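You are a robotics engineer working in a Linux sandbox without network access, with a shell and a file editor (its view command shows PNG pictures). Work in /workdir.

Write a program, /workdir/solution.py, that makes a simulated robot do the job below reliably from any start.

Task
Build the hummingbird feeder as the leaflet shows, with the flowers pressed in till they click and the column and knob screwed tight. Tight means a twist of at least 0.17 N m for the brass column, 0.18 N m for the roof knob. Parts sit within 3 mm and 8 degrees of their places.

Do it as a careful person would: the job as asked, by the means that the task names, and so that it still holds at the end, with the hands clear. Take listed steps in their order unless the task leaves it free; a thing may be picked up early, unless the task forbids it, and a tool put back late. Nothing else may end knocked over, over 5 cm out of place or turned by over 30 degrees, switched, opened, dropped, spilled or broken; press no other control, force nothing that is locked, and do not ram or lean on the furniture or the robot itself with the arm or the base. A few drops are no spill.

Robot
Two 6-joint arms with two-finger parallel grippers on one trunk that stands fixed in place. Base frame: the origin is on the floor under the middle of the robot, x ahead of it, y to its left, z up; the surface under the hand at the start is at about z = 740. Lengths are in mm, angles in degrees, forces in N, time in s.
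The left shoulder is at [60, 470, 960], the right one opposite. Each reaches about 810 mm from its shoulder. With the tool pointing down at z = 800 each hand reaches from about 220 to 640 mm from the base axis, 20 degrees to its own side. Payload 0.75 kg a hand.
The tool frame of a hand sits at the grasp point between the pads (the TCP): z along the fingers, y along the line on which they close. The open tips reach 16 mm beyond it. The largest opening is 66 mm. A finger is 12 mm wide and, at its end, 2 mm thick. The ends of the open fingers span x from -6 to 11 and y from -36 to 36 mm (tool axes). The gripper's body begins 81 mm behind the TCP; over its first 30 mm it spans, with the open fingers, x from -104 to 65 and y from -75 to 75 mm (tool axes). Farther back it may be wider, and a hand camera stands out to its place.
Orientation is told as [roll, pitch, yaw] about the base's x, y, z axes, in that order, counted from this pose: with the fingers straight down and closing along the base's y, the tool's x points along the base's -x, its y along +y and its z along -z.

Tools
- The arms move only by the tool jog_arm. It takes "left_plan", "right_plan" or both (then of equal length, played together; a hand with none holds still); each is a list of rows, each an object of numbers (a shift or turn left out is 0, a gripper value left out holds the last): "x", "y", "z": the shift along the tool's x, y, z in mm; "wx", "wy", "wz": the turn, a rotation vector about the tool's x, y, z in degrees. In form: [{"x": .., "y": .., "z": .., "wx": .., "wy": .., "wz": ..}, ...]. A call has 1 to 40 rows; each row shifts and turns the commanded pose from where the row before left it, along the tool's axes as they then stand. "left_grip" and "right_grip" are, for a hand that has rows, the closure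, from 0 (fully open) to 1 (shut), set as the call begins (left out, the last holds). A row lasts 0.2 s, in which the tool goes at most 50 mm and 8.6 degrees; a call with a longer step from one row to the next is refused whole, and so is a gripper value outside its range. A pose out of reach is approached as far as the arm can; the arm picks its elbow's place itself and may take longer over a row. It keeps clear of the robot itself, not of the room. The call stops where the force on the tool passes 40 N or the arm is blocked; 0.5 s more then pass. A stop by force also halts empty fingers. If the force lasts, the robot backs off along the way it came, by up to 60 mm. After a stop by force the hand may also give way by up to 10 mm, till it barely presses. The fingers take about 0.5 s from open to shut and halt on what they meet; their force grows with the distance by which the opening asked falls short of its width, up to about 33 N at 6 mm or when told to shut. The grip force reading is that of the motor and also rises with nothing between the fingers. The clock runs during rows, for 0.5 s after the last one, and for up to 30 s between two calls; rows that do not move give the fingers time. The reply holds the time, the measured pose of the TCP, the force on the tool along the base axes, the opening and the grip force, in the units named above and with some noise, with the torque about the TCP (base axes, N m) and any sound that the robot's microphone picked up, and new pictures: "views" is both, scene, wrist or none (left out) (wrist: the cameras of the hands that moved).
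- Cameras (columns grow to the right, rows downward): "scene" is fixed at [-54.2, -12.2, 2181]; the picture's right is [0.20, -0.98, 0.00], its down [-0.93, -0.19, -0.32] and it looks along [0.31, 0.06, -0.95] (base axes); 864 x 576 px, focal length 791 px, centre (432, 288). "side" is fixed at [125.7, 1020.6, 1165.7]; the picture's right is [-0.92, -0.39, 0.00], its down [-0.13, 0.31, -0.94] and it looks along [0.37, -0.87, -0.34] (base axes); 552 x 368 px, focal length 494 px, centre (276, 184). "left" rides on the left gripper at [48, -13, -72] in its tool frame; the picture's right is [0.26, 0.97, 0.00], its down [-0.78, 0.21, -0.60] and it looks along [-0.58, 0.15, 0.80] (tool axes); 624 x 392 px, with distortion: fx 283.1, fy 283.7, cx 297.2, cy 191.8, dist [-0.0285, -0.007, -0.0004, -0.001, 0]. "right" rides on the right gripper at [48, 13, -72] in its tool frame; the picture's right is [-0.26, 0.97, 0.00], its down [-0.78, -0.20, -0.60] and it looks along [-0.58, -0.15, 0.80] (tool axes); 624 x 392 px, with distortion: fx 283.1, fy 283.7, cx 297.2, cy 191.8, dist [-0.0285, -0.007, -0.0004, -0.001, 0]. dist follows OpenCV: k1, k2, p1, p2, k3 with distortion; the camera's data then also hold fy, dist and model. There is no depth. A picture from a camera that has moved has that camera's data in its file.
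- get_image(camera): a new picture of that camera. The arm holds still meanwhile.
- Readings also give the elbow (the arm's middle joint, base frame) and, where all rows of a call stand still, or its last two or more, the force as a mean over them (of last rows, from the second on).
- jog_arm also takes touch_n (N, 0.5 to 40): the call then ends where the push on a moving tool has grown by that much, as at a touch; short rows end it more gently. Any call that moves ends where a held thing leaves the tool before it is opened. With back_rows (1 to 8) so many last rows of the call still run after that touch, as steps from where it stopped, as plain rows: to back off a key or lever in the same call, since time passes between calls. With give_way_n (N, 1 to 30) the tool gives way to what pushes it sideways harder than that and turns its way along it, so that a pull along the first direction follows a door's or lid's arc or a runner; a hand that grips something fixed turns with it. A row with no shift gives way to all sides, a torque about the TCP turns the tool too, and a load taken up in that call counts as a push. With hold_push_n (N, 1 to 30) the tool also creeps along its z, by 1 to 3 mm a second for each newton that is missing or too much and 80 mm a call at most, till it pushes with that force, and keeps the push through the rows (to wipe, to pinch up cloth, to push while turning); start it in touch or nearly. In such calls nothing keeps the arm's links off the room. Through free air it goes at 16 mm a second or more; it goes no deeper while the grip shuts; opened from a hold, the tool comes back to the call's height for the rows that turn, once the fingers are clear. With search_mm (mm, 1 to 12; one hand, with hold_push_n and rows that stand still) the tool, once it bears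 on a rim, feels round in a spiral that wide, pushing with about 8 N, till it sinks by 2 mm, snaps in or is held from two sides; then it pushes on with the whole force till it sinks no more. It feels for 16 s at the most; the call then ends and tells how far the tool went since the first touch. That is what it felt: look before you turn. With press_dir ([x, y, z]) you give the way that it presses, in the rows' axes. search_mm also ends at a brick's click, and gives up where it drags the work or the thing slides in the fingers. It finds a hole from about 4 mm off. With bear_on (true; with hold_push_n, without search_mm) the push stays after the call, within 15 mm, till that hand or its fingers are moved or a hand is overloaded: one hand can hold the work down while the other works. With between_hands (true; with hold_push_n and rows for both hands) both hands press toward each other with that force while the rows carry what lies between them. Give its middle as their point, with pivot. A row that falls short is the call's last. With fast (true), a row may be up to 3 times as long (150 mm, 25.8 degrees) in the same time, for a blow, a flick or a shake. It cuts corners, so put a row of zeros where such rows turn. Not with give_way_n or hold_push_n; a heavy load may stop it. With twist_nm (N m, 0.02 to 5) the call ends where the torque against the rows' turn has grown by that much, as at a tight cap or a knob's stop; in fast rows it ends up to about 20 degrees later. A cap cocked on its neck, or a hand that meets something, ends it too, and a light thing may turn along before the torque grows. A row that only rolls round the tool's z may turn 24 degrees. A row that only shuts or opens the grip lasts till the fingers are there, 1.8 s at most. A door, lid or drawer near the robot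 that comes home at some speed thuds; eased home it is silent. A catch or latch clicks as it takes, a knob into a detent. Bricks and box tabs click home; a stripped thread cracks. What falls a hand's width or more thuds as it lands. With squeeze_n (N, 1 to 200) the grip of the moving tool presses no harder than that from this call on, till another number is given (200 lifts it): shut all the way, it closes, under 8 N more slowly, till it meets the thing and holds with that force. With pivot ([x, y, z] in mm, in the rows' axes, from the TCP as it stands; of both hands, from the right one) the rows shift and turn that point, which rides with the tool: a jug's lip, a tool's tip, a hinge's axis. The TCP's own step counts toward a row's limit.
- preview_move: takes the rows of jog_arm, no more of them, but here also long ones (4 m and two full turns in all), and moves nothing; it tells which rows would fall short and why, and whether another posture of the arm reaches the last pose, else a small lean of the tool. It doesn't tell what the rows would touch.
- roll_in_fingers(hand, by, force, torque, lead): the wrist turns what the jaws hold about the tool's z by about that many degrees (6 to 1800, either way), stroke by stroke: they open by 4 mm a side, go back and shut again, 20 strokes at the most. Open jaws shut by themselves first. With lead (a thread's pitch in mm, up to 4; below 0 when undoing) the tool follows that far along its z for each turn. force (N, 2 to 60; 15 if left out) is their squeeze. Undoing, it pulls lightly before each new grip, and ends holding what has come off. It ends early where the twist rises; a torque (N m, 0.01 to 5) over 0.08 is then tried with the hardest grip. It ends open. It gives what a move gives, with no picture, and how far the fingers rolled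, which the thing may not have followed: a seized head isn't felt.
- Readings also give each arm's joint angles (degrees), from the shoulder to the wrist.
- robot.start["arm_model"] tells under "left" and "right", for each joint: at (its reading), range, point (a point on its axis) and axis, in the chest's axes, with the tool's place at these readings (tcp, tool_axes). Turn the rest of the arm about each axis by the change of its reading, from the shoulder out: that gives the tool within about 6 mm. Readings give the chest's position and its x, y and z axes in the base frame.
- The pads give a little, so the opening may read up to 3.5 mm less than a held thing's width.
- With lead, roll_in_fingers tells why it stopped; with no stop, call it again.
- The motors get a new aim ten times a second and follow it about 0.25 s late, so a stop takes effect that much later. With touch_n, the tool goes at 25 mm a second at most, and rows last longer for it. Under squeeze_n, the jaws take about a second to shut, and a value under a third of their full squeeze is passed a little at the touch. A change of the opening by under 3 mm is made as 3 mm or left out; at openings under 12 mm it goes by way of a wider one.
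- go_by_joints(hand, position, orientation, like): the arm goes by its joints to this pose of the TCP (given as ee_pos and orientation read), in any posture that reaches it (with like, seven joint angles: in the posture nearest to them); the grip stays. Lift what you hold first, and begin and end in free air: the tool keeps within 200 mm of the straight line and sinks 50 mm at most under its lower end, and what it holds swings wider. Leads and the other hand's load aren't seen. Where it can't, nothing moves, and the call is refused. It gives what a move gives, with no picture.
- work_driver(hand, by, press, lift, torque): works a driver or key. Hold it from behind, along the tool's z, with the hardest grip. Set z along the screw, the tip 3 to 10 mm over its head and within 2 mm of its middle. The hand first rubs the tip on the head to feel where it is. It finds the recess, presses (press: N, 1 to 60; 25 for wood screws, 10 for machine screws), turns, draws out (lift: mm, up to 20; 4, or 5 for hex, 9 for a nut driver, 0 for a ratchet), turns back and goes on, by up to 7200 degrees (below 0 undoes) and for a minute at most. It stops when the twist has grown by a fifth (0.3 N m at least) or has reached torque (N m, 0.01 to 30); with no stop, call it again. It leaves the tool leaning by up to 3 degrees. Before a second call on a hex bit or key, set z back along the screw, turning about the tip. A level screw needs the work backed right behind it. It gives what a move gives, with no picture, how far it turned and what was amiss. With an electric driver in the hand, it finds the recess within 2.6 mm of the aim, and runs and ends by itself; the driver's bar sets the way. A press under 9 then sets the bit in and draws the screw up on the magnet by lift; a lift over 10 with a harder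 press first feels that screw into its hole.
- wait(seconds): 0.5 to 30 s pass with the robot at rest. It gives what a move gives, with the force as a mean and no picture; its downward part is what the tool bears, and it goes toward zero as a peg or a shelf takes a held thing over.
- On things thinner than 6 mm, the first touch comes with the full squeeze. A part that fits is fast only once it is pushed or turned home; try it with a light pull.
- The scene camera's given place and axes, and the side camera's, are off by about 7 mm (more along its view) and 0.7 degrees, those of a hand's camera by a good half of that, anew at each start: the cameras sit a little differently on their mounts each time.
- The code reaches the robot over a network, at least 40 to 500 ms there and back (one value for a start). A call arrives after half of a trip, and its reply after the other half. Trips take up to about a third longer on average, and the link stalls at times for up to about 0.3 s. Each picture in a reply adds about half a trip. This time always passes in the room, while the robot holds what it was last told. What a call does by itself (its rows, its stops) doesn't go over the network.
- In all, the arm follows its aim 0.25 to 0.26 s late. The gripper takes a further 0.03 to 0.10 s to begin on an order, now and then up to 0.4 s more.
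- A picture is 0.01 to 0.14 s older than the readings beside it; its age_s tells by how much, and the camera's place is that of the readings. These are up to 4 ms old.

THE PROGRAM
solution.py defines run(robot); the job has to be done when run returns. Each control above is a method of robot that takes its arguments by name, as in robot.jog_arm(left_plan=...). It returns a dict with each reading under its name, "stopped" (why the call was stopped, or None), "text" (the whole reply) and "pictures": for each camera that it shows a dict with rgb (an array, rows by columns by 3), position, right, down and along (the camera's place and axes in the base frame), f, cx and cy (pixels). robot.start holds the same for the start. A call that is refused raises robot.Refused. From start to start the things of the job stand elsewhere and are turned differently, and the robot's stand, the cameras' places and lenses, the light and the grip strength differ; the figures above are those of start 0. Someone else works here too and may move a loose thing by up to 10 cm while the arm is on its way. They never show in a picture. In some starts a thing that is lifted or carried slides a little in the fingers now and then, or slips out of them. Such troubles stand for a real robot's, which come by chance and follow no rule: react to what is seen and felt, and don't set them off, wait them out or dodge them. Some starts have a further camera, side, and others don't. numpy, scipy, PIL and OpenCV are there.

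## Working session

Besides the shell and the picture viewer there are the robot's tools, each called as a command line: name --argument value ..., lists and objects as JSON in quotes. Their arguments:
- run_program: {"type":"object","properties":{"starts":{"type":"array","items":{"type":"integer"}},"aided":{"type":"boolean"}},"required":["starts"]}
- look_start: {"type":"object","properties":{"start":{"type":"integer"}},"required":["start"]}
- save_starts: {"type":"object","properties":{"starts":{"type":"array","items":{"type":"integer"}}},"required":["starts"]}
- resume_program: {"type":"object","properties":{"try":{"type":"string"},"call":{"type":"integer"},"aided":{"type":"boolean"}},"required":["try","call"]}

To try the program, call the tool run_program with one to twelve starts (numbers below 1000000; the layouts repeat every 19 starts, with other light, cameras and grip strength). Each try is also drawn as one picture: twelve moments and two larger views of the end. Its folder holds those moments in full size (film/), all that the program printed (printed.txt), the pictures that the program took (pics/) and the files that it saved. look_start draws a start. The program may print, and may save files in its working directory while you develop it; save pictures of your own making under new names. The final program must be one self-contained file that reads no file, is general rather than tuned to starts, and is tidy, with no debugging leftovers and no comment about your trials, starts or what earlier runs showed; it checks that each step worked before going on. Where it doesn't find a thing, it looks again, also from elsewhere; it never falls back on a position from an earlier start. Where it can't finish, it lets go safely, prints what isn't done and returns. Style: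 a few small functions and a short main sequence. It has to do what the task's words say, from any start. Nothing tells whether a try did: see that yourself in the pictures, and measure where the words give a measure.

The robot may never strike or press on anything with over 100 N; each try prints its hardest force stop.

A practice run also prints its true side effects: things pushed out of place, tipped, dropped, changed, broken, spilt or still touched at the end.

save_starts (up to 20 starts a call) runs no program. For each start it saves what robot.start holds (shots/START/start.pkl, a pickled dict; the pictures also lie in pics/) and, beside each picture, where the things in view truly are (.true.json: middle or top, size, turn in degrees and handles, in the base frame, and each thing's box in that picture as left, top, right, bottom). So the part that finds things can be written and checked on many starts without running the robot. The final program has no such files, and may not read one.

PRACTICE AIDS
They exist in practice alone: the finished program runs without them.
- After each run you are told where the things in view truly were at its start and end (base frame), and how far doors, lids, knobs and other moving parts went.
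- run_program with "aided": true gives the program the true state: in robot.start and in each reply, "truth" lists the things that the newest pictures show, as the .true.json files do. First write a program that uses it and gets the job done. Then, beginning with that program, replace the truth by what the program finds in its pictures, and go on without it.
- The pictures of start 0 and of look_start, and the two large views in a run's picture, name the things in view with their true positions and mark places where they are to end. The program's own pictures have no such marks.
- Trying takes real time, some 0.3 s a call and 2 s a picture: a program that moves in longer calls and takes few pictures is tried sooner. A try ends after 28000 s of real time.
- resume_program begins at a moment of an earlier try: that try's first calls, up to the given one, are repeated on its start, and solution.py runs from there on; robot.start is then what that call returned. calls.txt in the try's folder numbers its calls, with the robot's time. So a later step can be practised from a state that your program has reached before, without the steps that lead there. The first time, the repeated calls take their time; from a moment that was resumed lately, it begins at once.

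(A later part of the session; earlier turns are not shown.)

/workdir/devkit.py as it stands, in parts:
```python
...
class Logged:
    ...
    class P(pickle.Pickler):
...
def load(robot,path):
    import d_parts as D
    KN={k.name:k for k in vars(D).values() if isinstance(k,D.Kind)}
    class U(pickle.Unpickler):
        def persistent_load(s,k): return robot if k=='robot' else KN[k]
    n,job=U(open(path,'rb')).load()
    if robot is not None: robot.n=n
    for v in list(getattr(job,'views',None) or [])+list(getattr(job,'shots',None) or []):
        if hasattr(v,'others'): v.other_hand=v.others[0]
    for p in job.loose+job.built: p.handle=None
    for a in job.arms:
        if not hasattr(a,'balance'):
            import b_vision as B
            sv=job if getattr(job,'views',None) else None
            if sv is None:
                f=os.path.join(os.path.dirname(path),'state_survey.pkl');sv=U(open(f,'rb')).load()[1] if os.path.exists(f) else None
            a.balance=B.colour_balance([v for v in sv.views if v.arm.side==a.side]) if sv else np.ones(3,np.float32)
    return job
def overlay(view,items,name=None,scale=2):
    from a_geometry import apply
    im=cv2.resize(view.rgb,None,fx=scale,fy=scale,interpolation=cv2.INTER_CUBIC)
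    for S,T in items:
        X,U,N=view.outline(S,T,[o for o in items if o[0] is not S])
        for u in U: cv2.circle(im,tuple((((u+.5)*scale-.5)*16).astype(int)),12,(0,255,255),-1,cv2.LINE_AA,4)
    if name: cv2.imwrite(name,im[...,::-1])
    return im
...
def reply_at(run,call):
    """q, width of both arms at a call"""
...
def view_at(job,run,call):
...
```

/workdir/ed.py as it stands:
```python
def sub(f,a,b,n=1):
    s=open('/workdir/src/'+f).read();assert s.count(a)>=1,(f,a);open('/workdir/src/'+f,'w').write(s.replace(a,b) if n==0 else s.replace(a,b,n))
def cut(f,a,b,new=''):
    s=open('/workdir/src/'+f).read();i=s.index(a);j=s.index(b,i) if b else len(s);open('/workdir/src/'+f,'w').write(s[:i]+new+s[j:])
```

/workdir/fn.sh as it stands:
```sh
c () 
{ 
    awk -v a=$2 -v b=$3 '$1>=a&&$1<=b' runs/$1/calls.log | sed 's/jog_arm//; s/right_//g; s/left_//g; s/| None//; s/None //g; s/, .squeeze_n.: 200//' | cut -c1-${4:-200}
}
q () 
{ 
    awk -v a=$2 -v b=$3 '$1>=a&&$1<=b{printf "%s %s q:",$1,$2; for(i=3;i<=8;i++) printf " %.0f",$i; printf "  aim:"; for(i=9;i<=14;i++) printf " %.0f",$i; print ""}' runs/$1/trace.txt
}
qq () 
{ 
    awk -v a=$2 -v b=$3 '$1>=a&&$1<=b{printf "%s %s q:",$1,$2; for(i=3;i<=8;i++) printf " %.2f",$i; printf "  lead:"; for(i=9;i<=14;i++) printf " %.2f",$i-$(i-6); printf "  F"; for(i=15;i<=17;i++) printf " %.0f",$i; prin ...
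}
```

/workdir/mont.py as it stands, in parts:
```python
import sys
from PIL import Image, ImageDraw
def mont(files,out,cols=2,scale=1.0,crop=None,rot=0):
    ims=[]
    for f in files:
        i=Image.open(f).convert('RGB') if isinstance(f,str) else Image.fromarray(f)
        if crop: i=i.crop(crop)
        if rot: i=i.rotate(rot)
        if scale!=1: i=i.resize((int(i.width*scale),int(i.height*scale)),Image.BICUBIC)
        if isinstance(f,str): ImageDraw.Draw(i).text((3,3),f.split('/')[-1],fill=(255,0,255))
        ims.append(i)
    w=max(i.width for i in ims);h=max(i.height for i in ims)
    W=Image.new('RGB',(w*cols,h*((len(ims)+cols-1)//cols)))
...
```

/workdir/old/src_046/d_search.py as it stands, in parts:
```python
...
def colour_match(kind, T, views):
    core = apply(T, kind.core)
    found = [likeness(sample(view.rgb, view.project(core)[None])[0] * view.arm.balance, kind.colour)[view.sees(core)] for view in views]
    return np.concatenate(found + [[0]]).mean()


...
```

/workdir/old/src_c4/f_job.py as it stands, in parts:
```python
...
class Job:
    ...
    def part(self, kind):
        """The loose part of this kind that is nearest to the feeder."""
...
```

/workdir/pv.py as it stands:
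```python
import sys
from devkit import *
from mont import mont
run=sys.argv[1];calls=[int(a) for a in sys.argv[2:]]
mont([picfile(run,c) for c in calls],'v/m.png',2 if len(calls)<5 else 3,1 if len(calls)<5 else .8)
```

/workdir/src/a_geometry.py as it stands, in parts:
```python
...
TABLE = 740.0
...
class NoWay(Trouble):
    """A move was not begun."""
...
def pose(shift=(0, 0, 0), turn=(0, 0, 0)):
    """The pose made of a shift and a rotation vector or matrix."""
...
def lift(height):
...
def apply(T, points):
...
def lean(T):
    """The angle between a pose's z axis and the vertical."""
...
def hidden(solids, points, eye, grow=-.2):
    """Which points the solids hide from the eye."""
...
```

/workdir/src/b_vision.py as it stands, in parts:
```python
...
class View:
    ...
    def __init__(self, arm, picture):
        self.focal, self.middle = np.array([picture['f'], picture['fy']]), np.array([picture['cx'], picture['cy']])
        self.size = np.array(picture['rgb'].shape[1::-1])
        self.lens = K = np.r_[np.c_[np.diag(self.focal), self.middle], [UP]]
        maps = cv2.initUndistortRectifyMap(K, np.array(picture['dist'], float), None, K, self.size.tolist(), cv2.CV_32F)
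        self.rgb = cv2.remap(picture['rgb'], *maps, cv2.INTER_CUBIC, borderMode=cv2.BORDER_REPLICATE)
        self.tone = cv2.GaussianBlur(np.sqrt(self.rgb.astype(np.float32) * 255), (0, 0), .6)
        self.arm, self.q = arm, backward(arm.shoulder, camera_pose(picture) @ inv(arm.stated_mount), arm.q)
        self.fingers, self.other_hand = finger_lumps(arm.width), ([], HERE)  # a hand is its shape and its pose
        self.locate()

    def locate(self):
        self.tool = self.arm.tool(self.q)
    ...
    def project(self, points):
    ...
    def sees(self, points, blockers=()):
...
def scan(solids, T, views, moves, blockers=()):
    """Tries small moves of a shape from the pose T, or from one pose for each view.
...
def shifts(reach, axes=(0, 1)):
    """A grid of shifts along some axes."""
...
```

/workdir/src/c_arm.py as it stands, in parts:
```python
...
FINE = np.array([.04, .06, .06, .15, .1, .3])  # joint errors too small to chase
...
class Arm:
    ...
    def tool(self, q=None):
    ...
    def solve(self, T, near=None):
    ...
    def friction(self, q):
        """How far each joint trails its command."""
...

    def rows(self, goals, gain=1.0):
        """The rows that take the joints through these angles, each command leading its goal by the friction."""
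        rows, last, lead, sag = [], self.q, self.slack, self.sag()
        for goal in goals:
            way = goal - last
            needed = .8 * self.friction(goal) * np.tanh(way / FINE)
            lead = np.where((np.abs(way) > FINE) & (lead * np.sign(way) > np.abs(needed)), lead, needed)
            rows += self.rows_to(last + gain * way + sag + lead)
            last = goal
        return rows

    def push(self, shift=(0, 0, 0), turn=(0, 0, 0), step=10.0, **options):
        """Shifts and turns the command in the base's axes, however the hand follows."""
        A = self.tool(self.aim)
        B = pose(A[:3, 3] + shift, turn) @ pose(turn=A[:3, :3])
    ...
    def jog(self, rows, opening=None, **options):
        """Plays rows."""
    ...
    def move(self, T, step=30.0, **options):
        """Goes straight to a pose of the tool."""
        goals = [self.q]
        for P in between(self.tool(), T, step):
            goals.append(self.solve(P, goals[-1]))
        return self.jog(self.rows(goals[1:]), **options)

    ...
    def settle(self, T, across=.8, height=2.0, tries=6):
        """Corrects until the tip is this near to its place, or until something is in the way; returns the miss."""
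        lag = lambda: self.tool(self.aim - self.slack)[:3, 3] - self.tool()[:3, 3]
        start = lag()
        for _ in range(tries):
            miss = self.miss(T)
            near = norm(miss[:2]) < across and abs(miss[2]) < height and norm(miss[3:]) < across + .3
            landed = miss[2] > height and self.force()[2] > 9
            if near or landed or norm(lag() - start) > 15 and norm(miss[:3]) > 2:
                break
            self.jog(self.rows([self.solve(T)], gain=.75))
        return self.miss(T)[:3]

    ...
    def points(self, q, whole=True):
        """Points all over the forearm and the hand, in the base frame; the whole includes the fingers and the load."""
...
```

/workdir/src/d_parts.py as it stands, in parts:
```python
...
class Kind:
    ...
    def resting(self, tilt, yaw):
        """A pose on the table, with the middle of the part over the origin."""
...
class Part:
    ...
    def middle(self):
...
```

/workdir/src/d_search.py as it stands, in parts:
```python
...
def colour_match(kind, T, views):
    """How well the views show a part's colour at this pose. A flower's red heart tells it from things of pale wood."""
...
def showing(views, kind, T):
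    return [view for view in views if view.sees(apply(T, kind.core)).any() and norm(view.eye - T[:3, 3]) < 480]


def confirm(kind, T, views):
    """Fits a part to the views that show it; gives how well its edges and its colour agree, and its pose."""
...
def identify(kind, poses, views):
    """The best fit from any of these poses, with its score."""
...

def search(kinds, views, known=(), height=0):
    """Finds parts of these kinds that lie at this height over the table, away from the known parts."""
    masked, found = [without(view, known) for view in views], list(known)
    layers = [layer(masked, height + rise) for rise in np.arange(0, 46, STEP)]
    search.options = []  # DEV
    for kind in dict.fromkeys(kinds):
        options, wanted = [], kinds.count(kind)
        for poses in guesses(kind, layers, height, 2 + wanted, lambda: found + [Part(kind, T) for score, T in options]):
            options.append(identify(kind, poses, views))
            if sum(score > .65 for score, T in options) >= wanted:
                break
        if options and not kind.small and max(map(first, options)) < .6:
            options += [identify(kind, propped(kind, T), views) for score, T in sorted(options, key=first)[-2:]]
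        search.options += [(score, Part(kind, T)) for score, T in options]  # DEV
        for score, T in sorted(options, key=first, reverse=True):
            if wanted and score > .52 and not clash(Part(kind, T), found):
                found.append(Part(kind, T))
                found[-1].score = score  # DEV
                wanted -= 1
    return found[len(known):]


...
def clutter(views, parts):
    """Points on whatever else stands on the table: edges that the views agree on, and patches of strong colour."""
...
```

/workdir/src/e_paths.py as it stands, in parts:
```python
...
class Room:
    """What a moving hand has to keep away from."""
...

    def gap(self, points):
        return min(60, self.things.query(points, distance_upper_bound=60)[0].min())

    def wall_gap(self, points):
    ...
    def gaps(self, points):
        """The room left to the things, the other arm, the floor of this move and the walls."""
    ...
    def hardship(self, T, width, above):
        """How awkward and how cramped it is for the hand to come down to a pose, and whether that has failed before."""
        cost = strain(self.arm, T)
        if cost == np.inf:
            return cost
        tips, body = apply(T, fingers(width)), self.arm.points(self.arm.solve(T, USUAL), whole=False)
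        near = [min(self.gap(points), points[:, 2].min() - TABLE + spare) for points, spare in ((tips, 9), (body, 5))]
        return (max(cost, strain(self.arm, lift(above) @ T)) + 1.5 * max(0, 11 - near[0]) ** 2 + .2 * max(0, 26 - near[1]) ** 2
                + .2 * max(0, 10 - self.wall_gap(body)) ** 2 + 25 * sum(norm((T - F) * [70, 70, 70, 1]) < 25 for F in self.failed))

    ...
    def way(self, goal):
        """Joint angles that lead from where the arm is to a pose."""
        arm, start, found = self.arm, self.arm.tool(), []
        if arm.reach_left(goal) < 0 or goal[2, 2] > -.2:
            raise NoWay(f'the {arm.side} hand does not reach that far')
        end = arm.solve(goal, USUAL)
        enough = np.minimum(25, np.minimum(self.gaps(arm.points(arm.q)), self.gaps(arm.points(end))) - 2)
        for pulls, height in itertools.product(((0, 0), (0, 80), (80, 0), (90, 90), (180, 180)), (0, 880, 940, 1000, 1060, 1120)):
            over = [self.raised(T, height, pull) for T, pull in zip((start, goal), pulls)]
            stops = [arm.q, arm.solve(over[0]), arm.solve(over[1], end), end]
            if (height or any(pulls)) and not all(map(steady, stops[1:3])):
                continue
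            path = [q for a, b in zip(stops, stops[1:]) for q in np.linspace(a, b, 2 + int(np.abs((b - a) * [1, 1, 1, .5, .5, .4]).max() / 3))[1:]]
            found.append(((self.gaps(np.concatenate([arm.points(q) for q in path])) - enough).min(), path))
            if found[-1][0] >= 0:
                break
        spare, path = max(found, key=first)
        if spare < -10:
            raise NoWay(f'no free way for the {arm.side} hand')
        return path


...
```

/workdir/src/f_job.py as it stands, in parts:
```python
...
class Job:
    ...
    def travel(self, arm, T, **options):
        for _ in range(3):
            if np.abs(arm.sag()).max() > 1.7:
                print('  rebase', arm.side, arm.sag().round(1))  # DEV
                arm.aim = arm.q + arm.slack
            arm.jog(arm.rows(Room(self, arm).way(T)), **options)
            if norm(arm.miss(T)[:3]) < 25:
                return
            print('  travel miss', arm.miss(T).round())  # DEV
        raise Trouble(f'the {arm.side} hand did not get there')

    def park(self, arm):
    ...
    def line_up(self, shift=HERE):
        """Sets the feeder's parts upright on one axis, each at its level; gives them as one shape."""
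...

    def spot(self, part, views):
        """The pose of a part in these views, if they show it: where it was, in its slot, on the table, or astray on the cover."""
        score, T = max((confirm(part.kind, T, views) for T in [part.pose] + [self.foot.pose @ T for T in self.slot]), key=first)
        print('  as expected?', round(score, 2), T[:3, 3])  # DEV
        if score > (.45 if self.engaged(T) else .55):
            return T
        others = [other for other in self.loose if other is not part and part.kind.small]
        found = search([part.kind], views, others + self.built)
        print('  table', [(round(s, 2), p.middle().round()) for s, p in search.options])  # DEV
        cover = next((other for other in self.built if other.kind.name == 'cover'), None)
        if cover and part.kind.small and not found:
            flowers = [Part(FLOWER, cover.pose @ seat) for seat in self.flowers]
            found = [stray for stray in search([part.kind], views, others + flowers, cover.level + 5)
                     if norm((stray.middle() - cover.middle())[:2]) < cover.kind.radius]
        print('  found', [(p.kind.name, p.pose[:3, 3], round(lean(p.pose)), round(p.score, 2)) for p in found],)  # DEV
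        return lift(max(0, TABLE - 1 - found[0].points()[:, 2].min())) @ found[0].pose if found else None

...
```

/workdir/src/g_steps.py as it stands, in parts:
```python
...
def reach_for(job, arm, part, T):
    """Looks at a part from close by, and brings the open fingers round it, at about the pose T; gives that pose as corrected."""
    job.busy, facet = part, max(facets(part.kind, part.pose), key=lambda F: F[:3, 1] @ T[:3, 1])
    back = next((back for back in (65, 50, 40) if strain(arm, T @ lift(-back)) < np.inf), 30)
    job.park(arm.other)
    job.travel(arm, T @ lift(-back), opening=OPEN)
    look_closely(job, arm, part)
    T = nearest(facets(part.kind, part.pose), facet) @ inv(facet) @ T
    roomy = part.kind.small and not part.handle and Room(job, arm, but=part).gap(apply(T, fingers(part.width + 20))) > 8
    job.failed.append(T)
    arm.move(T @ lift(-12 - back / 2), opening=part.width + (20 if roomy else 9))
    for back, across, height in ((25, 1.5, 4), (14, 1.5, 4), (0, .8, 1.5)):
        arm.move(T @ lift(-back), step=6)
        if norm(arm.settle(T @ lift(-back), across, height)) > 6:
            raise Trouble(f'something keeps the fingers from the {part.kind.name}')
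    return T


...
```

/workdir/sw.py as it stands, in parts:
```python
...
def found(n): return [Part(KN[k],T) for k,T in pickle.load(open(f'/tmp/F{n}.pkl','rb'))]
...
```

```bash
cd /workdir; python - <<'E'
from ed import *
sub('c_arm.py','''    def rows(self, goals, gain=1.0):
        """The rows that take the joints through these angles, each command leading its goal by the friction."""
        rows, last, lead, sag = [], self.q, self.slack, self.sag()
''','''    def follow(self, goals, gain=1.0, **options):
        """Takes the joints through these angles, each command leading its goal by the friction."""
        rows, last, lead, sag = [], self.q, self.slack, self.sag()
''')
sub('c_arm.py','''            last = goal
        return rows
''','''            last = goal
        driven = np.ptp([self.q, *goals], axis=0) > 2 * FINE
        self.jog(rows, **options)
        if self.aim is not self.q:  # a joint that went farther than meant has taken up its slack all the same
            self.slack = self.slack + (lead - self.slack) * (driven & ((lead - self.slack) * lead > 0)) * [.5, 1, .5, .5, .5, .5]
''')
sub('c_arm.py','return self.jog(self.rows(goals[1:]), **options)','self.follow(goals[1:], **options)')
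sub('c_arm.py','self.jog(self.rows([self.solve(T)], gain=.75))','self.follow([self.solve(T)], gain=.75)')
sub('f_job.py','arm.jog(arm.rows(Room(self, arm).way(T)), **options)','arm.follow(Room(self, arm).way(T), **options)')
E
grep -n "\.rows(" src/*.py; . ./fn.sh; grep -n -A75 "checkpoint 11" runs/047_start25/log.txt | cut -c1-200 | grep -v "^.*  track"; c 047_start25 826 836 200; c 047_start25 922 930 200;  q 047_start25 922 930
```

```text
217:== checkpoint 11 call 756 t 1508
219-   stroke 180.0 [-0.87  0.23 23.59] 25.0 0.06
221-   stroke 179.0 [-0.87 -0.71 28.35] 23.8 0.04
223-   stroke 179.0 [-0.33  0.75 25.02] 24.6 0.06
225-   stroke 180.0 [ 0.97  0.45 28.93] 21.4 0.03
227-   stroke 179.0 [-0.62  0.13 26.58] 24.2 0.02
229-   stroke 180.0 [-0.97 -0.35 28.63] 21.4 0.08
231-   stroke 180.0 [-0.41  0.35 26.5 ] 23.8 0.02
233-   stroke 180.0 [-0.04  0.59 26.03] 23.8 0.06
235-  jog: left stopped in row 1 (left hand): the held thing left the tool; the commanded pose is now the measured one
236-Trouble: the left hand was stopped: stopped in row 1 (left hand): the held thing left the tool; the commanded pose is now the measured one
237-TROUBLE at call 834 
238-  found feeder [363.61  62.41 740.21] 0.0 0.59
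241-  jog: left stopped in row 10 (left hand): the torque grew by the amount asked; the commanded pose is now the measured one
242-   stroke 88.0 [-1.81  2.33 27.6 ] 23.8 -0.05
244-   tighten [0.32 0.25 0.19 0.16 0.19 0.24 0.34 0.38 0.43]
245-   stroke 25.0 [ 0.06  0.42 26.6 ] 23.8 0.43
247-  top 0.62 0.58 -0.1
248-== checkpoint 12 call 885 t 1769
249-  plan roof right tilt 30 final [363.  61. 939.] cost 11 here 5
250-  seen [-0.27  0.15  0.58  0.01  0.25 -0.02] 0.78 0.63
251-  gripped 25.0 [-0.9  -0.39  0.22] 32.5
252-  hold [-0.63 -0.   -0.79  0.26 -0.07 -0.15] 0.71 25.0
254-   peck [ 0.3  0.1 -2. ] [ 0.1 -0.5 -4.6] [-0.3 -0.5 -4.9] [-0.6 -0.3 -6.7] [1.5, 5.0, 3.4]
255-  lowered 1 [ 0.35  0.15  3.01  0.07 -0.21 -0.06] [2.2, 3.1, 2.9]
257-  top 0.76 0.39 0.2
258-== checkpoint 13 call 924 t 1845
259-  plan knob right tilt -40 final [364.  60. 983.] cost 14 here 0
260-  jog: right stopped in row 12 (right hand): the force on the tool passed its limit at 51 N (the readings are from after the stop); the commanded pose is now the measured one
261-Trouble: the right hand was stopped: stopped in row 12 (right hand): the force on the tool passed its limit at 51 N (the readings are from after the stop); the commanded pose is now the measured o
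262-TROUBLE at call 926 
263-  rebase left [-0.4  0.6 -2.2  1.1  1.1 -0.2]
264-  rebase right [-0.1  0.2 -1.2  1.1 -0.1 -1.7]
265-  found feeder [364.26  62.28 740.14] -0.0 0.59
267-  no view from left
268-  rebase left [-0.2  0.1  0.5 -1.7 -0.5  0.8]
269-  as expected? 0.69 [ 298.88 -223.56  739.51]
270-  plan knob right tilt -40 final [364.  61. 979.] cost 14 here 0
271-  rebase right [-1.1 -0.4  1.  -2.1 -0.4  0.8]
272-  seen [ 0.03 -0.37  0.96  0.09  0.2   1.  ] 0.59 0.79
273-  touched 27.7 6.6
274-  gripped 26.9 [0.09 1.63 0.37] 30.5
275-  rebase right [-0.3 -2.   0.2 -0.6  0.1 -0.2]
276-  hold [ 0.28  0.18 -2.24 -0.69 -1.06 -0.52] 0.57 26.9
278-   peck [0.2 0.4 0.5] [-0.2  0.2  0.1] [-0.7 -0.3 -3.8] [-0.3, -0.7, 5.6]
279-  lowered 1 [-0.21 -0.21  1.2   0.16  0.23 -0.27] [-4.2, -2.4, 1.0]
281-  top 0.54 0.48 0.5
282-== checkpoint 14 call 990 t 2031
284-   stroke 179.0 [-1.71  0.33 14.03] 26.9 0.03
286-   stroke 180.0 [-0.47  1.   12.38] 26.5 0.03
288-   stroke 180.0 [-0.31  0.61 13.55] 26.5 0.04
290-   stroke 180.0 [-0.92  0.32 13.7 ] 26.5 0.04
292-   stroke 180.0 [ 0.49  0.73 14.13] 26.9 -0.01
826 1641.3  {'plan': 16, 'twist_nm': 0.12} | [366.6, 50.3, 928.3] [2.3, 2.0, -157.7] [-4.5, 7.3, -0.4] [0.0, -0.11, 0.06] 23.8 10.2  
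827 1642.3  {'plan': 1, 'grip': 0.48484848484848486} | [366.7, 50.1, 928.4] [2.3, 1.9, -157.9] [-3.9, 5.8, -0.8] [0.06, 0.03, 0.01] 33.9 0.1  
828 1644.9  {'plan': 9} | [366.8, 48.7, 928.5] [-3.0, -1.3, 34.5] [-1.6, 1.6, -0.3] [0.02, -0.03, 0.01] 33.9 0.1  
829 1644.9 get_image {'camera': 'left'}  | taken
830 1646.6  {'plan': 1} | [367.0, 48.5, 926.8] [-3.3, -1.1, 38.6] [5.9, -7.5, 0.4] [0.1, 0.07, -0.01] 33.9 0.0  
831 1647.6  {'plan': 1} | [366.7, 48.7, 926.6] [-3.2, -0.9, 38.8] [5.8, -7.4, 0.1] [-0.05, -0.1, -0.02] 33.9 0.1  
832 1648.6  {'plan': 1} | [366.9, 49.5, 926.6] [-3.1, -1.0, 38.8] [4.6, -5.9, -0.7] [-0.17, -0.05, 0.0] 33.9 0.0  
833 1649.6  {'plan': 1} | [366.5, 49.9, 928.1] [-3.1, -1.0, 38.8] [5.9, -7.1, 0.1] [-0.13, -0.09, -0.02] 33.9 0.0  
834 1651.8  {'plan': 1, 'squeeze_n': 12, 'grip': 1.0} | [365.9, 50.8, 930.2] [-3.4, -1.1, 38.8] [-1.1, 1.2, -1.4] [0.08, 0.11, -0.01] 21.4 9.9 | stopped in row 1 (left hand): the held thing left the t
835 1653.0  {'plan': 1, 'grip': 0.509090909090909} | [366.0, 50.7, 930.3] [-3.4, -1.1, 38.8] [-2.7, 3.7, -0.9] [-0.1, -0.07, 0.02] 32.4 0.0  
836 1654.5  {'plan': 4} | [364.9, 52.2, 969.5] [-2.7, -1.1, 38.9] [-0.9, -0.6, -2.9] [-0.12, -0.13, 0.01] 32.4 0.0  
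922 1844.7  {'plan': 1, 'grip': 0.0} | [354.7, 37.4, 1010.4] [-1.4, -29.3, 60.8] [4.1, 7.1, -0.2] [-0.15, 0.11, 0.0] 65.9 0.1  
923 1844.7 get_image {'camera': 'right'}  | taken
924 1844.7 get_image {'camera': 'left'}  | taken
925 1855.5  {'plan': 33} | [338.2, 418.0, 1011.2] [-1.4, -2.5, -7.8] [-1.7, -0.2, -1.0] [0.04, -0.05, 0.0] 65.5 0.1  
926 1858.7  {'plan': 14, 'grip': 0.0} | [335.9, -97.2, 874.4] [-6.7, 14.1, 74.7] [-1.0, -3.6, 4.8] [1.12, -0.31, 0.34] 65.9 0.1 | stopped in row 12 (right hand): the force on the tool passed its limit
927 1859.9  {'plan': 2, 'grip': 0.0} | [336.6, 418.4, 1022.2] [-1.4, -1.6, -7.8] [1.3, -0.4, -3.2] [-0.02, -0.15, 0.01] 65.5 0.1  
928 1861.5  {'plan': 4} | [333.3, -83.3, 912.1] [-6.9, 14.2, 73.9] [-1.7, -2.6, -2.9] [0.13, -0.06, 0.01] 65.9 0.0  
929 1862.5  {'plan': 1, 'grip': 0.0} | [333.5, -82.5, 913.3] [-7.0, 14.1, 73.9] [-1.9, -3.7, -3.0] [0.11, -0.11, 0.0] 65.9 0.1  
930 1864.7  {'plan': 7, 'grip': 0.0} | [332.2, -82.8, 968.7] [-6.6, 14.8, 74.1] [0.5, -0.1, -3.8] [0.11, -0.03, 0.01] 65.9 0.1  
922 0 q: 60 27 66 -1 58 0  aim: 60 26 66 -2 58 0
925 1 q: -10 -15 116 -1 77 -2  aim: -10 -14 114 -0 78 -2
926 0 q: 58 35 75 -11 81 -15  aim: 57 44 81 -15 92 -20
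927 1 q: -10 -15 114 -1 80 -2  aim: -10 -15 111 -0 81 -2
928 0 q: 59 35 68 -10 89 -14  aim: 59 34 68 -10 90 -16
929 0 q: 59 35 68 -10 89 -14  aim: 59 34 68 -10 90 -16
930 0 q: 59 34 60 -10 99 -16  aim: 59 32 59 -11 100 -17
```

```bash
cd /workdir; cat > t57.py <<'E'
from devkit import *
from h_build import *
job=load(None,'runs/047_start25/state_13.pkl');arm=job.arms[1]
q,w=reply_at('047_start25',925);job.arms[0].q=q['left'];arm.q=q['right'];arm.width=66
d=np.loadtxt('runs/047_start25/trace.txt');e=d[d[:,0]==926][0];end=e[8:14];stop=e[2:8]
room=Room(job,arm)
roof=job.built[-1]
print('roof',roof.pose[:3,3])
path=room.way(arm.tool(end))
for q in path+[stop]:
    T=arm.tool(q);P=arm.points(q);dd,ii=room.things.query(P);k=dd.argmin()
    print(q.round(),T[:3,3].round(),round(dd[k]),'tool pt',apply(inv(T),P[k]).round(),'thing',room.things.data[ii[k]].round())
E
python t57.py; grep -n "926" runs/047_start25/calls.txt | head -3 | cut -c1-300; ls runs/047_start25/film
```

```text
roof [364.2  60.3 933.9]
[60. 27. 66. -1. 58.  0.] [ 351.   38. 1010.] 37 tool pt [ 8. 33. 16.] thing [351.  57. 968.]
[60. 30. 68. -4. 63. -3.] [348.   9. 959.] 1 tool pt [-1. 33. 16.] thing [322.  29. 941.]
[59. 33. 71. -6. 69. -6.] [344. -24. 915.] 9 tool pt [-17.  37. -28.] thing [317.  12. 936.]
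[ 59.  35.  73.  -8.  75. -10.] [337. -61. 878.] 3 tool pt [-104.    8. -100.] thing [358.  48. 968.]
[ 58.  38.  76. -10.  80. -13.] [328. -99. 849.] 1 tool pt [ -86.  -25. -120.] thing [376.   9. 942.]
[ 58.  41.  78. -13.  86. -17.] [ 319. -137.  827.] 3 tool pt [ -67.    8. -160.] thing [333.   0. 936.]
[ 57.  44.  81. -15.  92. -20.] [ 309. -175.  813.] 3 tool pt [-104.  -25. -160.] thing [363.  -1. 875.]
[ 57.  44.  81. -15.  92. -20.] [ 309. -175.  813.] 3 tool pt [-104.  -25. -160.] thing [363.  -1. 875.]
[ 58.  35.  75. -11.  81. -15.] [333. -97. 876.] 2 tool pt [-104.   -8. -100.] thing [366.  24. 947.]
462:462 926.0 s get_image
926:926 1858.7 s jog_arm
00_0s.png
01_61s.png
02_150s.png
03_210s.png
04_330s.png
05_522s.png
06_808s.png
07_1047s.png
08_1292s.png
09_1508s.png
10_1863s.png
11_2267s.png
```

```bash
cd /workdir; . ./fn.sh; grep -n -B8 -A22 "TROUBLE at call 422" runs/047_start38/log.txt | cut -c1-230 | grep -v "  track"; c 047_start38 409 423 150; python pv.py 047_start38 $(grep get_image runs/047_start38/calls.log | awk '$1>405&&$1<460{print $1}' | sed -n '1p;6p;7p;8p')
```

```text
114-   press [ 0.61  1.22 -6.22] [2.9, -0.7, 18.6]
115-   eased [ 0.62  0.96 -6.39] [1.3, 0.6, 8.7]
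116-== checkpoint 7 call 406 t 744
117-  plan flower left tilt 25 final [356. 102. 874.] cost 6 here 1
118-  seen [-1.08 -1.2  -1.55  0.11  0.14 -0.68] 0.7 0.44
119-  touched 0.0 18.2
120-  gripped 0.0 [ 0.22 -0.68  1.19] 17.1
121-Trouble: the flower is not in the fingers
122:TROUBLE at call 422 
123-  found feeder [386.14  73.03 740.33] 1.0 0.66
125-  as expected? 0.02 [ 336.42 -101.24  738.82]
126-  table [(np.float64(0.39), array([332., -13., 754.])), (np.float64(0.22), array([ 387., -231.,  747.])), (np.float64(0.21), array([ 409., -329.,  749.])), (np.float64(0.19), array([ 388., -177.,  756.])), (np.float64(0.26), a
127-  found []
128-  as expected? 0.0 [327.55 -94.94 738.53]
129-  table [(np.float64(0.37), array([ 394., -173.,  748.])), (np.float64(0.21), array([ 392., -227.,  757.])), (np.float64(0.0), array([ 568., -362.,  749.])), (np.float64(0.14), array([446., 154., 762.])), (np.float64(0.1), arr
130-  found []
131-  as expected? 0.01 [316.96 -87.77 739.08]
132-  table [(np.float64(0.48), array([332., -12., 754.])), (np.float64(0.21), array([ 424., -311.,  755.])), (np.float64(0.0), array([ 627., -494.,  754.])), (np.float64(0.34), array([ 425., -229.,  752.])), (np.float64(0.27), ar
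133-  found []
134-  as expected? 0.01 [ 332.34 -104.11  739.64]
135-  table [(np.float64(0.51), array([332., -12., 754.])), (np.float64(0.2), array([ 426., -326.,  749.])), (np.float64(0.27), array([ 646., -504.,  756.])), (np.float64(0.17), array([586., 479., 758.])), (np.float64(0.18), array
136-  found []
137-Trouble: the flower is nowhere to be seen
138-TROUBLE at call 540 
139-  found feeder [386.2   73.04 740.29] 0.0 0.65
141-  as expected? 0.02 [ 334.9  -100.66  740.05]
142-  table [(np.float64(0.57), array([332., -12., 754.])), (np.float64(0.3), array([ 366., -212.,  756.])), (np.float64(0.26), array([ 421., -320.,  755.])), (np.float64(0.28), array([ 389., -177.,  757.])), (np.float64(0.27), ar
143-  found [('flower', array([331.67, -12.08, 767.63]), 179, np.float64(0.57))]
144-  site [387.56  72.02] -> [387.41 110.  ] [487. 666.] 22.0 room 82.0
409 756.2 get_image {'camera': 'left'}  | taken
410 757.5  {'plan': 1, 'grip': 0.28787878787878785} | [306.4, -86.5, 809.8] [8.8, -30.5, -28.3] [-2.0, 5.0, 1.8] [0.15, -0.04, 0.07] 47.0 0.0  
411 758.7  {'plan': 3} | [317.7, -89.9, 794.2] [8.4, -30.4, -28.1] [-2.8, 8.0, 2.0] [0.11, 0.01, 0.07] 47.0 0.0  
412 759.5  {'plan': 1} | [318.1, -92.9, 799.0] [8.0, -30.7, -27.7] [-0.3, 2.4, -2.7] [-0.11, -0.06, -0.06] 47.0 0.0  
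413 760.3  {'plan': 1} | [318.3, -93.1, 799.4] [8.1, -30.9, -28.0] [2.9, -10.7, -2.4] [0.1, 0.04, 0.09] 47.0 0.0  
414 761.1  {'plan': 1} | [317.5, -91.8, 798.4] [8.1, -30.6, -27.7] [3.1, -7.6, -3.0] [-0.08, -0.01, -0.13] 47.0 0.1  
415 762.1  {'plan': 2} | [321.9, -92.3, 787.7] [8.0, -30.8, -27.5] [-2.6, 7.9, 1.7] [-0.06, 0.02, -0.02] 47.0 0.0  
416 763.1  {'plan': 2} | [328.2, -93.4, 778.0] [8.4, -30.3, -28.0] [-3.4, 8.0, 1.8] [0.11, -0.04, 0.06] 47.0 0.0  
417 763.9  {'plan': 1} | [328.5, -95.5, 777.6] [8.1, -30.6, -27.8] [-3.1, 8.9, 1.3] [0.08, 0.04, 0.03] 47.0 0.0  
418 764.7  {'plan': 1} | [328.6, -96.0, 777.8] [8.2, -30.8, -27.9] [1.7, -5.0, -3.2] [-0.14, 0.05, -0.05] 47.0 0.0  
419 765.5  {'plan': 1} | [328.4, -95.2, 777.6] [8.4, -30.7, -27.9] [2.3, -11.2, -3.2] [0.0, 0.02, 0.03] 47.0 0.1  
420 766.3  {'plan': 1} | [328.3, -95.1, 778.1] [8.3, -30.7, -27.9] [2.1, -7.5, -2.6] [0.12, 0.0, 0.08] 47.0 0.0  
421 769.9  {'plan': 1, 'squeeze_n': 5, 'grip': 1.0} | [328.0, -95.3, 778.8] [8.2, -30.6, -27.9] [2.1, -8.0, -1.9] [0.15, -0.02, 0.09] 0.0 18.2  
422 770.7  {'plan': 1, 'grip': 1.0} | [328.0, -95.3, 779.1] [8.2, -30.6, -27.9] [2.1, -8.5, -3.1] [0.12, -0.03, 0.04] 0.0 17.1  
423 771.7  {'plan': 1, 'grip': 0.8333333333333334} | [328.0, -95.4, 779.3] [8.1, -30.6, -27.9] [1.8, -8.0, -3.0] [0.13, -0.05, 0.09] 11.0 0.1  
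```

View /workdir/v/m.png

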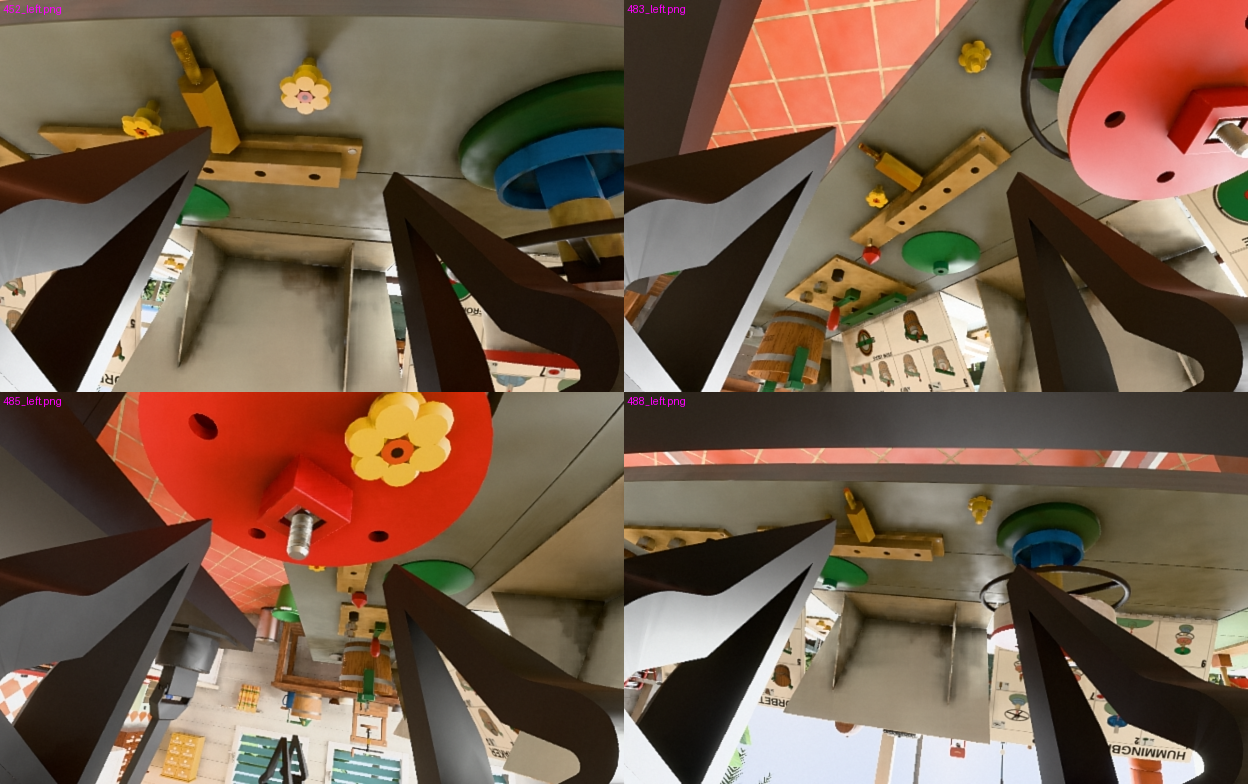

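```bash
cd /workdir; cat > t58.py <<'E'
import re,glob,numpy as np
np.set_printoptions(precision=2,suppress=True,linewidth=200)
def vec(l): return np.array(re.search(r'\[([^\]]*)\]',l).group(1).split(),float)
R={}
for f in sorted(glob.glob('runs/04[4567]_*/log.txt')):
    st=None
    for l in open(f):
        if l.startswith('  plan'): w=l.split();k=w.index('tilt');st=dict(kind=' '.join(w[1:k-1]),tilt=float(w[k+1]),run=f[5:16],here=float(w[-1]))
        elif st and l.startswith('  seen'): st['seen']=vec(l)
        elif st and l.startswith('  gripped'):
            st['w']=float(l.split()[1]);st['miss']=vec(l)
            if st['w']<3: print('LOST',st)
        elif st and l.startswith('  hold') and 'w' in st and 'seen' in st:
            R.setdefault(st['kind'],[]).append(np.r_[st['tilt'],st['seen'][2],st['miss'][2],vec(l)]);st=None
for k,v in R.items():
    v=np.array(v);v=v[abs(v[:,0])<50]
    if not len(v): continue
    print(k,len(v),'mean',v[:,1:].mean(0),'sd',v[:,1:].std(0))
    print('    hold x pct',np.percentile(v[:,3],[0,5,50,95,100]),'z',np.percentile(v[:,5],[0,5,50,95,100]),'corr(seen dz; x, z)',np.corrcoef(v[:,1],v[:,3])[0,1].round(2),np.corrcoef(v[:,1],v[:,5])[0,1].round(2),'slopes',np.polyfit(v[:,1],v[:,3],1),np.polyfit(v[:,1],v[:,5],1))
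E
python t58.py
```

```text
LOST {'kind': 'flower', 'tilt': 25.0, 'run': '044_start18', 'here': 2.0, 'seen': array([-1.16, -4.22, -0.39, -0.22, -0.14,  0.17]), 'w': 0.0, 'miss': array([-2.81, -1.27, -1.06])}
LOST {'kind': 'flower', 'tilt': 25.0, 'run': '045_start21', 'here': 0.0, 'seen': array([ 0.74,  0.2 , -0.59,  0.23,  0.04,  0.66]), 'w': 0.0, 'miss': array([ 1.25,  1.3 , -1.25])}
LOST {'kind': 'perch ring', 'tilt': 0.0, 'run': '046_start39', 'here': 0.0, 'seen': array([-0.14,  0.53, -0.91, -0.11, -0.63,  0.09]), 'w': 0.0, 'miss': array([ 0.61, -0.52, -0.5 ])}
LOST {'kind': 'flower', 'tilt': 0.0, 'run': '046_start45', 'here': 0.0, 'seen': array([ 0.29,  1.12,  0.17,  0.03,  0.01, -0.48]), 'w': 0.0, 'miss': array([-0.26,  0.95, -0.87])}
LOST {'kind': 'flower', 'tilt': 25.0, 'run': '047_start38', 'here': 1.0, 'seen': array([-1.08, -1.2 , -1.55,  0.11,  0.14, -0.68]), 'w': 0.0, 'miss': array([ 0.22, -0.68,  1.19])}
ant moat 45 mean [-0.33 -0.01 -0.23  0.23 -0.39 -0.03 -0.14 -0.03] sd [0.8  1.03 0.96 0.47 0.97 0.21 0.42 0.16]
    hold x pct [-2.79 -1.66 -0.21  1.25  2.67] z [-4.36 -1.86 -0.1   0.75  1.21] corr(seen dz; x, z) 0.35 -0.29 slopes [ 0.42 -0.1 ] [-0.36 -0.51]
spacer 51 mean [ 0.01 -0.28 -0.3   0.08  0.05 -0.02 -0.15  0.01] sd [0.79 1.07 1.16 0.33 1.17 0.2  0.28 0.13]
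    hold x pct [-2.94 -2.21 -0.14  1.6   2.01] z [-2.29 -1.67  0.02  2.16  3.47] corr(seen dz; x, z) 0.57 -0.71 slopes [ 0.83 -0.31] [-1.05  0.06]
perch ring 39 mean [-0.66 -0.44 -0.33  0.15 -0.15  0.11 -0.02 -0.  ] sd [0.45 0.63 1.04 0.21 1.61 0.21 0.32 0.42]
    hold x pct [-3.67 -2.04 -0.15  1.24  1.83] z [-1.41 -1.29 -0.54  1.29  7.85] corr(seen dz; x, z) 0.19 0.13 slopes [ 0.45 -0.03] [0.47 0.16]
basin 49 mean [-0.52 -0.46  0.01  0.34 -0.54  0.09 -0.01 -0.25] sd [0.53 0.98 0.75 0.23 0.99 0.23 0.16 0.14]
    hold x pct [-1.59 -1.22 -0.05  1.2   1.48] z [-2.85 -1.81 -0.63  0.42  4.41] corr(seen dz; x, z) -0.02 0.16 slopes [-0.02 -0.  ] [ 0.31 -0.38]
cover 38 mean [ 0.05  0.05 -1.66 -0.07  0.98 -0.01 -0.12 -0.1 ] sd [0.66 0.72 2.12 0.22 1.6  0.21 0.46 0.27]
    hold x pct [-7.88 -5.45 -0.78  0.41  0.74] z [-0.74 -0.47  0.39  3.71  7.32] corr(seen dz; x, z) 0.12 0.04 slopes [ 0.39 -1.68] [0.11 0.97]
flower 187 mean [ 0.02 -0.37 -0.41  0.06  0.84 -0.01  0.64  0.  ] sd [0.51 1.13 0.9  0.4  1.5  0.3  1.66 0.23]
    hold x pct [-3.55 -2.   -0.4   0.94  1.96] z [-3.78 -1.25  0.66  3.01  7.18] corr(seen dz; x, z) 0.16 -0.21 slopes [ 0.29 -0.41] [-0.63  0.85]
roof 37 mean [ 0.28 -0.1  -0.19  0.11 -0.19  0.1  -0.3  -0.08] sd [0.62 0.65 0.76 0.25 0.5  0.13 0.49 0.09]
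    hold x pct [-2.65 -1.19 -0.23  0.81  1.81] z [-1.14 -0.94 -0.21  0.66  1.05] corr(seen dz; x, z) -0.03 0.06 slopes [-0.04 -0.17] [ 0.05 -0.21]
knob 39 mean [ 0.32 -0.65 -0.31  0.07  0.01  0.03 -0.53 -0.02] sd [0.55 1.11 0.98 0.3  1.18 0.35 1.03 0.2 ]
    hold x pct [-2.21 -1.67 -0.34  1.25  1.74] z [-2.24 -1.76 -0.1   1.57  4.25] corr(seen dz; x, z) 0.56 -0.7 slopes [ 1.   -0.63] [-1.5   0.49]
```

```bash
cd /workdir; cat > t59.py <<'E'
from devkit import *
from h_build import *
run='047_start38'
job=load(None,f'runs/{run}/state_7.pkl')
calls=[int(l.split()[0]) for l in open(f'runs/{run}/calls.log') if ' get_image ' in l and 436<int(l.split()[0])<452]
print(calls)
V=[view_at(job,run,c) for c in calls]
known=[p for p in job.loose+job.built if norm(p.middle()[:2]-[330,-95])>20]
P=search([FLOWER],V,known)
ims=[]
s,p=max(search.options,key=first)
for T in (p.pose,identify(FLOWER,[pose([332,-12,0])@FLOWER.resting(180,a) for a in (0,15,30,45)],V)[1]):
    vs=showing(V,FLOWER,T)
    print(confirm(FLOWER,T,V)[0],T[:3,3],lean(T),colour_match(FLOWER,T,vs),scan(FLOWER.solids,T,vs,shifts(8))[0],[round(fit(FLOWER.solids,T,T,[v],[.01]*6)[0],2) for v in vs])
    row=[]
    for v in (vs*6)[:6]:
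        u=v.project(p.middle());im=overlay(v,[(FLOWER.solids,T)],scale=4)
        row.append(cv2.getRectSubPix(im,(240,240),tuple(map(float,u*4))))
    ims.append(np.hstack(row))
cv2.imwrite('v/m.png',np.vstack(ims)[...,::-1])
E
python t59.py
```

```text
[439, 441, 443, 446, 448, 450]
0.38912961068501845 [331.84 -12.64 767.83] 179.6486053334558 0.44658867846450484 0.1263839362085837 [np.float64(0.65), np.float64(0.09), np.float64(0.38), np.float64(0.56), np.float64(0.52), np.float64(0.54)]
0.38912961068501845 [331.84 -12.64 767.83] 179.6486053334558 0.44658867846450484 0.1263839362085837 [np.float64(0.65), np.float64(0.09), np.float64(0.38), np.float64(0.56), np.float64(0.52), np.float64(0.54)]
```

View /workdir/v/m.png

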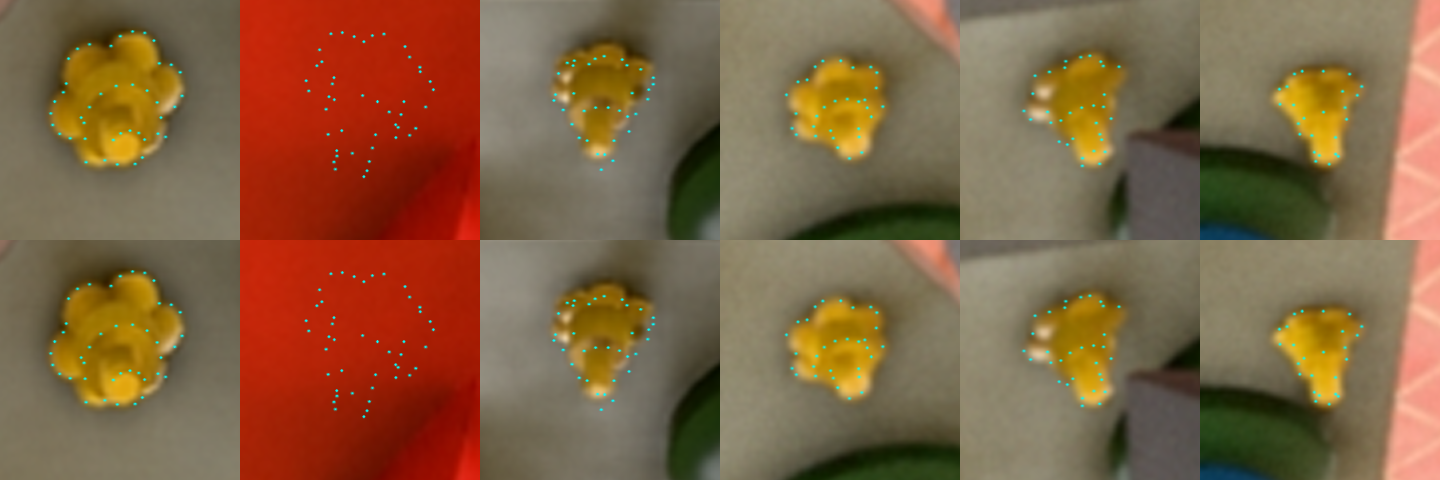

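```bash
cd /workdir; python - <<'E'
from ed import *
sub('b_vision.py','''        self.locate()

    def locate''','''        self.screen = []  # solids that stand in the way of what is looked for
        self.locate()

    def locate''')
sub('d_search.py','''    return [view for view in views if view.sees(apply(T, kind.core)).any() and norm(view.eye - T[:3, 3]) < 480]''',
'''    core = apply(T, kind.core)
    return [view for view in views if view.sees(core).any() and norm(view.eye - T[:3, 3]) < 480 and hidden(view.screen, core, view.eye).mean() < .5]''')
sub('d_search.py','def search(kinds, views, known=(), height=0):','def search(kinds, views, known=(), height=0, least=lambda part: .52):')
sub('d_search.py','score > .52 and not clash','score > least(Part(kind, T)) and not clash')
sub('f_job.py','''    def spot(self, part, views):
        """The pose of a part in these views, if they show it: where it was, in its slot, on the table, or astray on the cover."""
''','''    def doubt(self, part):
        """The score that a find has to reach: more where something stood all along that may look like it."""
        free = min(cKDTree(self.clutter[:, :2]).query(part.middle()[:2])[0], self.wall + 20 - part.middle()[0])
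        return np.interp(free, (4, 12), (.6, .4 if part.kind.small else .52))

    def spot(self, part, views):
        """The pose of a part in these views, if they show it: where it was, in its slot, on the table, or astray on the cover."""
        for view in views:
            view.screen = self.line_up()
''')
sub('f_job.py','found = search([part.kind], views, others + self.built)','found = search([part.kind], views, others + self.built, least=self.doubt)')
sub('f_job.py','search([part.kind], views, others + flowers, cover.level + 5)','search([part.kind], views, others + flowers, cover.level + 5, lambda stray: .48)')
sub('devkit.py' if 0 else '../devkit.py',"        if hasattr(v,'others'): v.other_hand=v.others[0]\n","        if hasattr(v,'others'): v.other_hand=v.others[0]\n        if not hasattr(v,'screen'): v.screen=[]\n")

sub('e_paths.py','''    def gap(self, points):
        return min(60, self.things.query(points, distance_upper_bound=60)[0].min())
''','''    def gap(self, points, most=60):
        return min(most, self.things.query(points, distance_upper_bound=most)[0].min())
''')
sub('e_paths.py','''        near = [min(self.gap(points), points[:, 2].min() - TABLE + spare) for points, spare in ((tips, 9), (body, 5))]
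''','''        swept = np.concatenate([body] + [apply(P, BODY) for P in (T @ lift(-60), lift(above) @ T)])
        near = [min(self.gap(points, 26), points[:, 2].min() - TABLE + spare) for points, spare in ((tips, 9), (swept, 5))]
''')
sub('e_paths.py','''        enough = np.minimum(25, np.minimum(self.gaps(arm.points(arm.q)), self.gaps(arm.points(end))) - 2)
''','''        if self.gap(arm.points(end, whole=False)) < 7:
            raise NoWay(f'no room for the {arm.side} hand')
        ends = np.minimum(self.gaps(arm.points(arm.q)), self.gaps(arm.points(end))) - 2
''')
sub('e_paths.py','''            found.append(((self.gaps(np.concatenate([arm.points(q) for q in path])) - enough).min(), path))
''','''            away = [min(norm((arm.tool(q) - T)[:3, 3]) for T in (start, goal)) for q in path]
            enough = np.minimum(25, ends + np.outer(np.minimum(np.array(away) / 6, 16), [1, 0, 0, 0]))
            found.append(((np.array([self.gaps(arm.points(q)) for q in path]) - enough).min(), path))
''')
sub('g_steps.py','''    job.park(arm.other)
    job.travel(arm, T @ lift(-back), opening=OPEN)
''','''    job.park(arm.other)
    job.failed.append(T)
    job.travel(arm, T @ lift(-back), opening=OPEN)
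''')
sub('g_steps.py','''    job.failed.append(T)
    arm.move(T @ lift(-12''','''    arm.move(T @ lift(-12''')
E
grep -n "job.failed\|self.failed" src/*.py; sed -n '/def way/,/return path/p' src/e_paths.py
```

```text
src/e_paths.py:42:        self.arm, self.wall, self.floor, self.failed = arm, job.wall, job.floor, job.failed
src/e_paths.py:68:                + .2 * max(0, 10 - self.wall_gap(body)) ** 2 + 25 * sum(norm((T - F) * [70, 70, 70, 1]) < 25 for F in self.failed))
src/f_job.py:23:        self.failed = []  # poses of the tool from which a step went wrong
src/g_steps.py:27:    job.failed.append(T)
src/g_steps.py:51:    job.failed.pop()
src/g_steps.py:150:    room, failures = Room(job, job.arms[0], but=part), sum(norm(T[:3, 3] - part.middle()) < 35 for T in job.failed)
    def way(self, goal):
        """Joint angles that lead from where the arm is to a pose."""
        arm, start, found = self.arm, self.arm.tool(), []
        if arm.reach_left(goal) < 0 or goal[2, 2] > -.2:
            raise NoWay(f'the {arm.side} hand does not reach that far')
        end = arm.solve(goal, USUAL)
        if self.gap(arm.points(end, whole=False)) < 7:
            raise NoWay(f'no room for the {arm.side} hand')
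        ends = np.minimum(self.gaps(arm.points(arm.q)), self.gaps(arm.points(end))) - 2
        for pulls, height in itertools.product(((0, 0), (0, 80), (80, 0), (90, 90), (180, 180)), (0, 880, 940, 1000, 1060, 1120)):
            over = [self.raised(T, height, pull) for T, pull in zip((start, goal), pulls)]
            stops = [arm.q, arm.solve(over[0]), arm.solve(over[1], end), end]
            if (height or any(pulls)) and not all(map(steady, stops[1:3])):
                continue
            path = [q for a, b in zip(stops, stops[1:]) for q in np.linspace(a, b, 2 + int(np.abs((b - a) * [1, 1, 1, .5, .5, .4]).max() / 3))[1:]]
            away = [min(norm((arm.tool(q) - T)[:3, 3]) for T in (start, goal)) for q in path]
            enough = np.minimum(25, ends + np.outer(np.minimum(np.array(away) / 6, 16), [1, 0, 0, 0]))
            found.append(((np.array([self.gaps(arm.points(q)) for q in path]) - enough).min(), path))
            if found[-1][0] >= 0:
                break
        spare, path = max(found, key=first)
        if spare < -10:
            raise NoWay(f'no free way for the {arm.side} hand')
        return path
```

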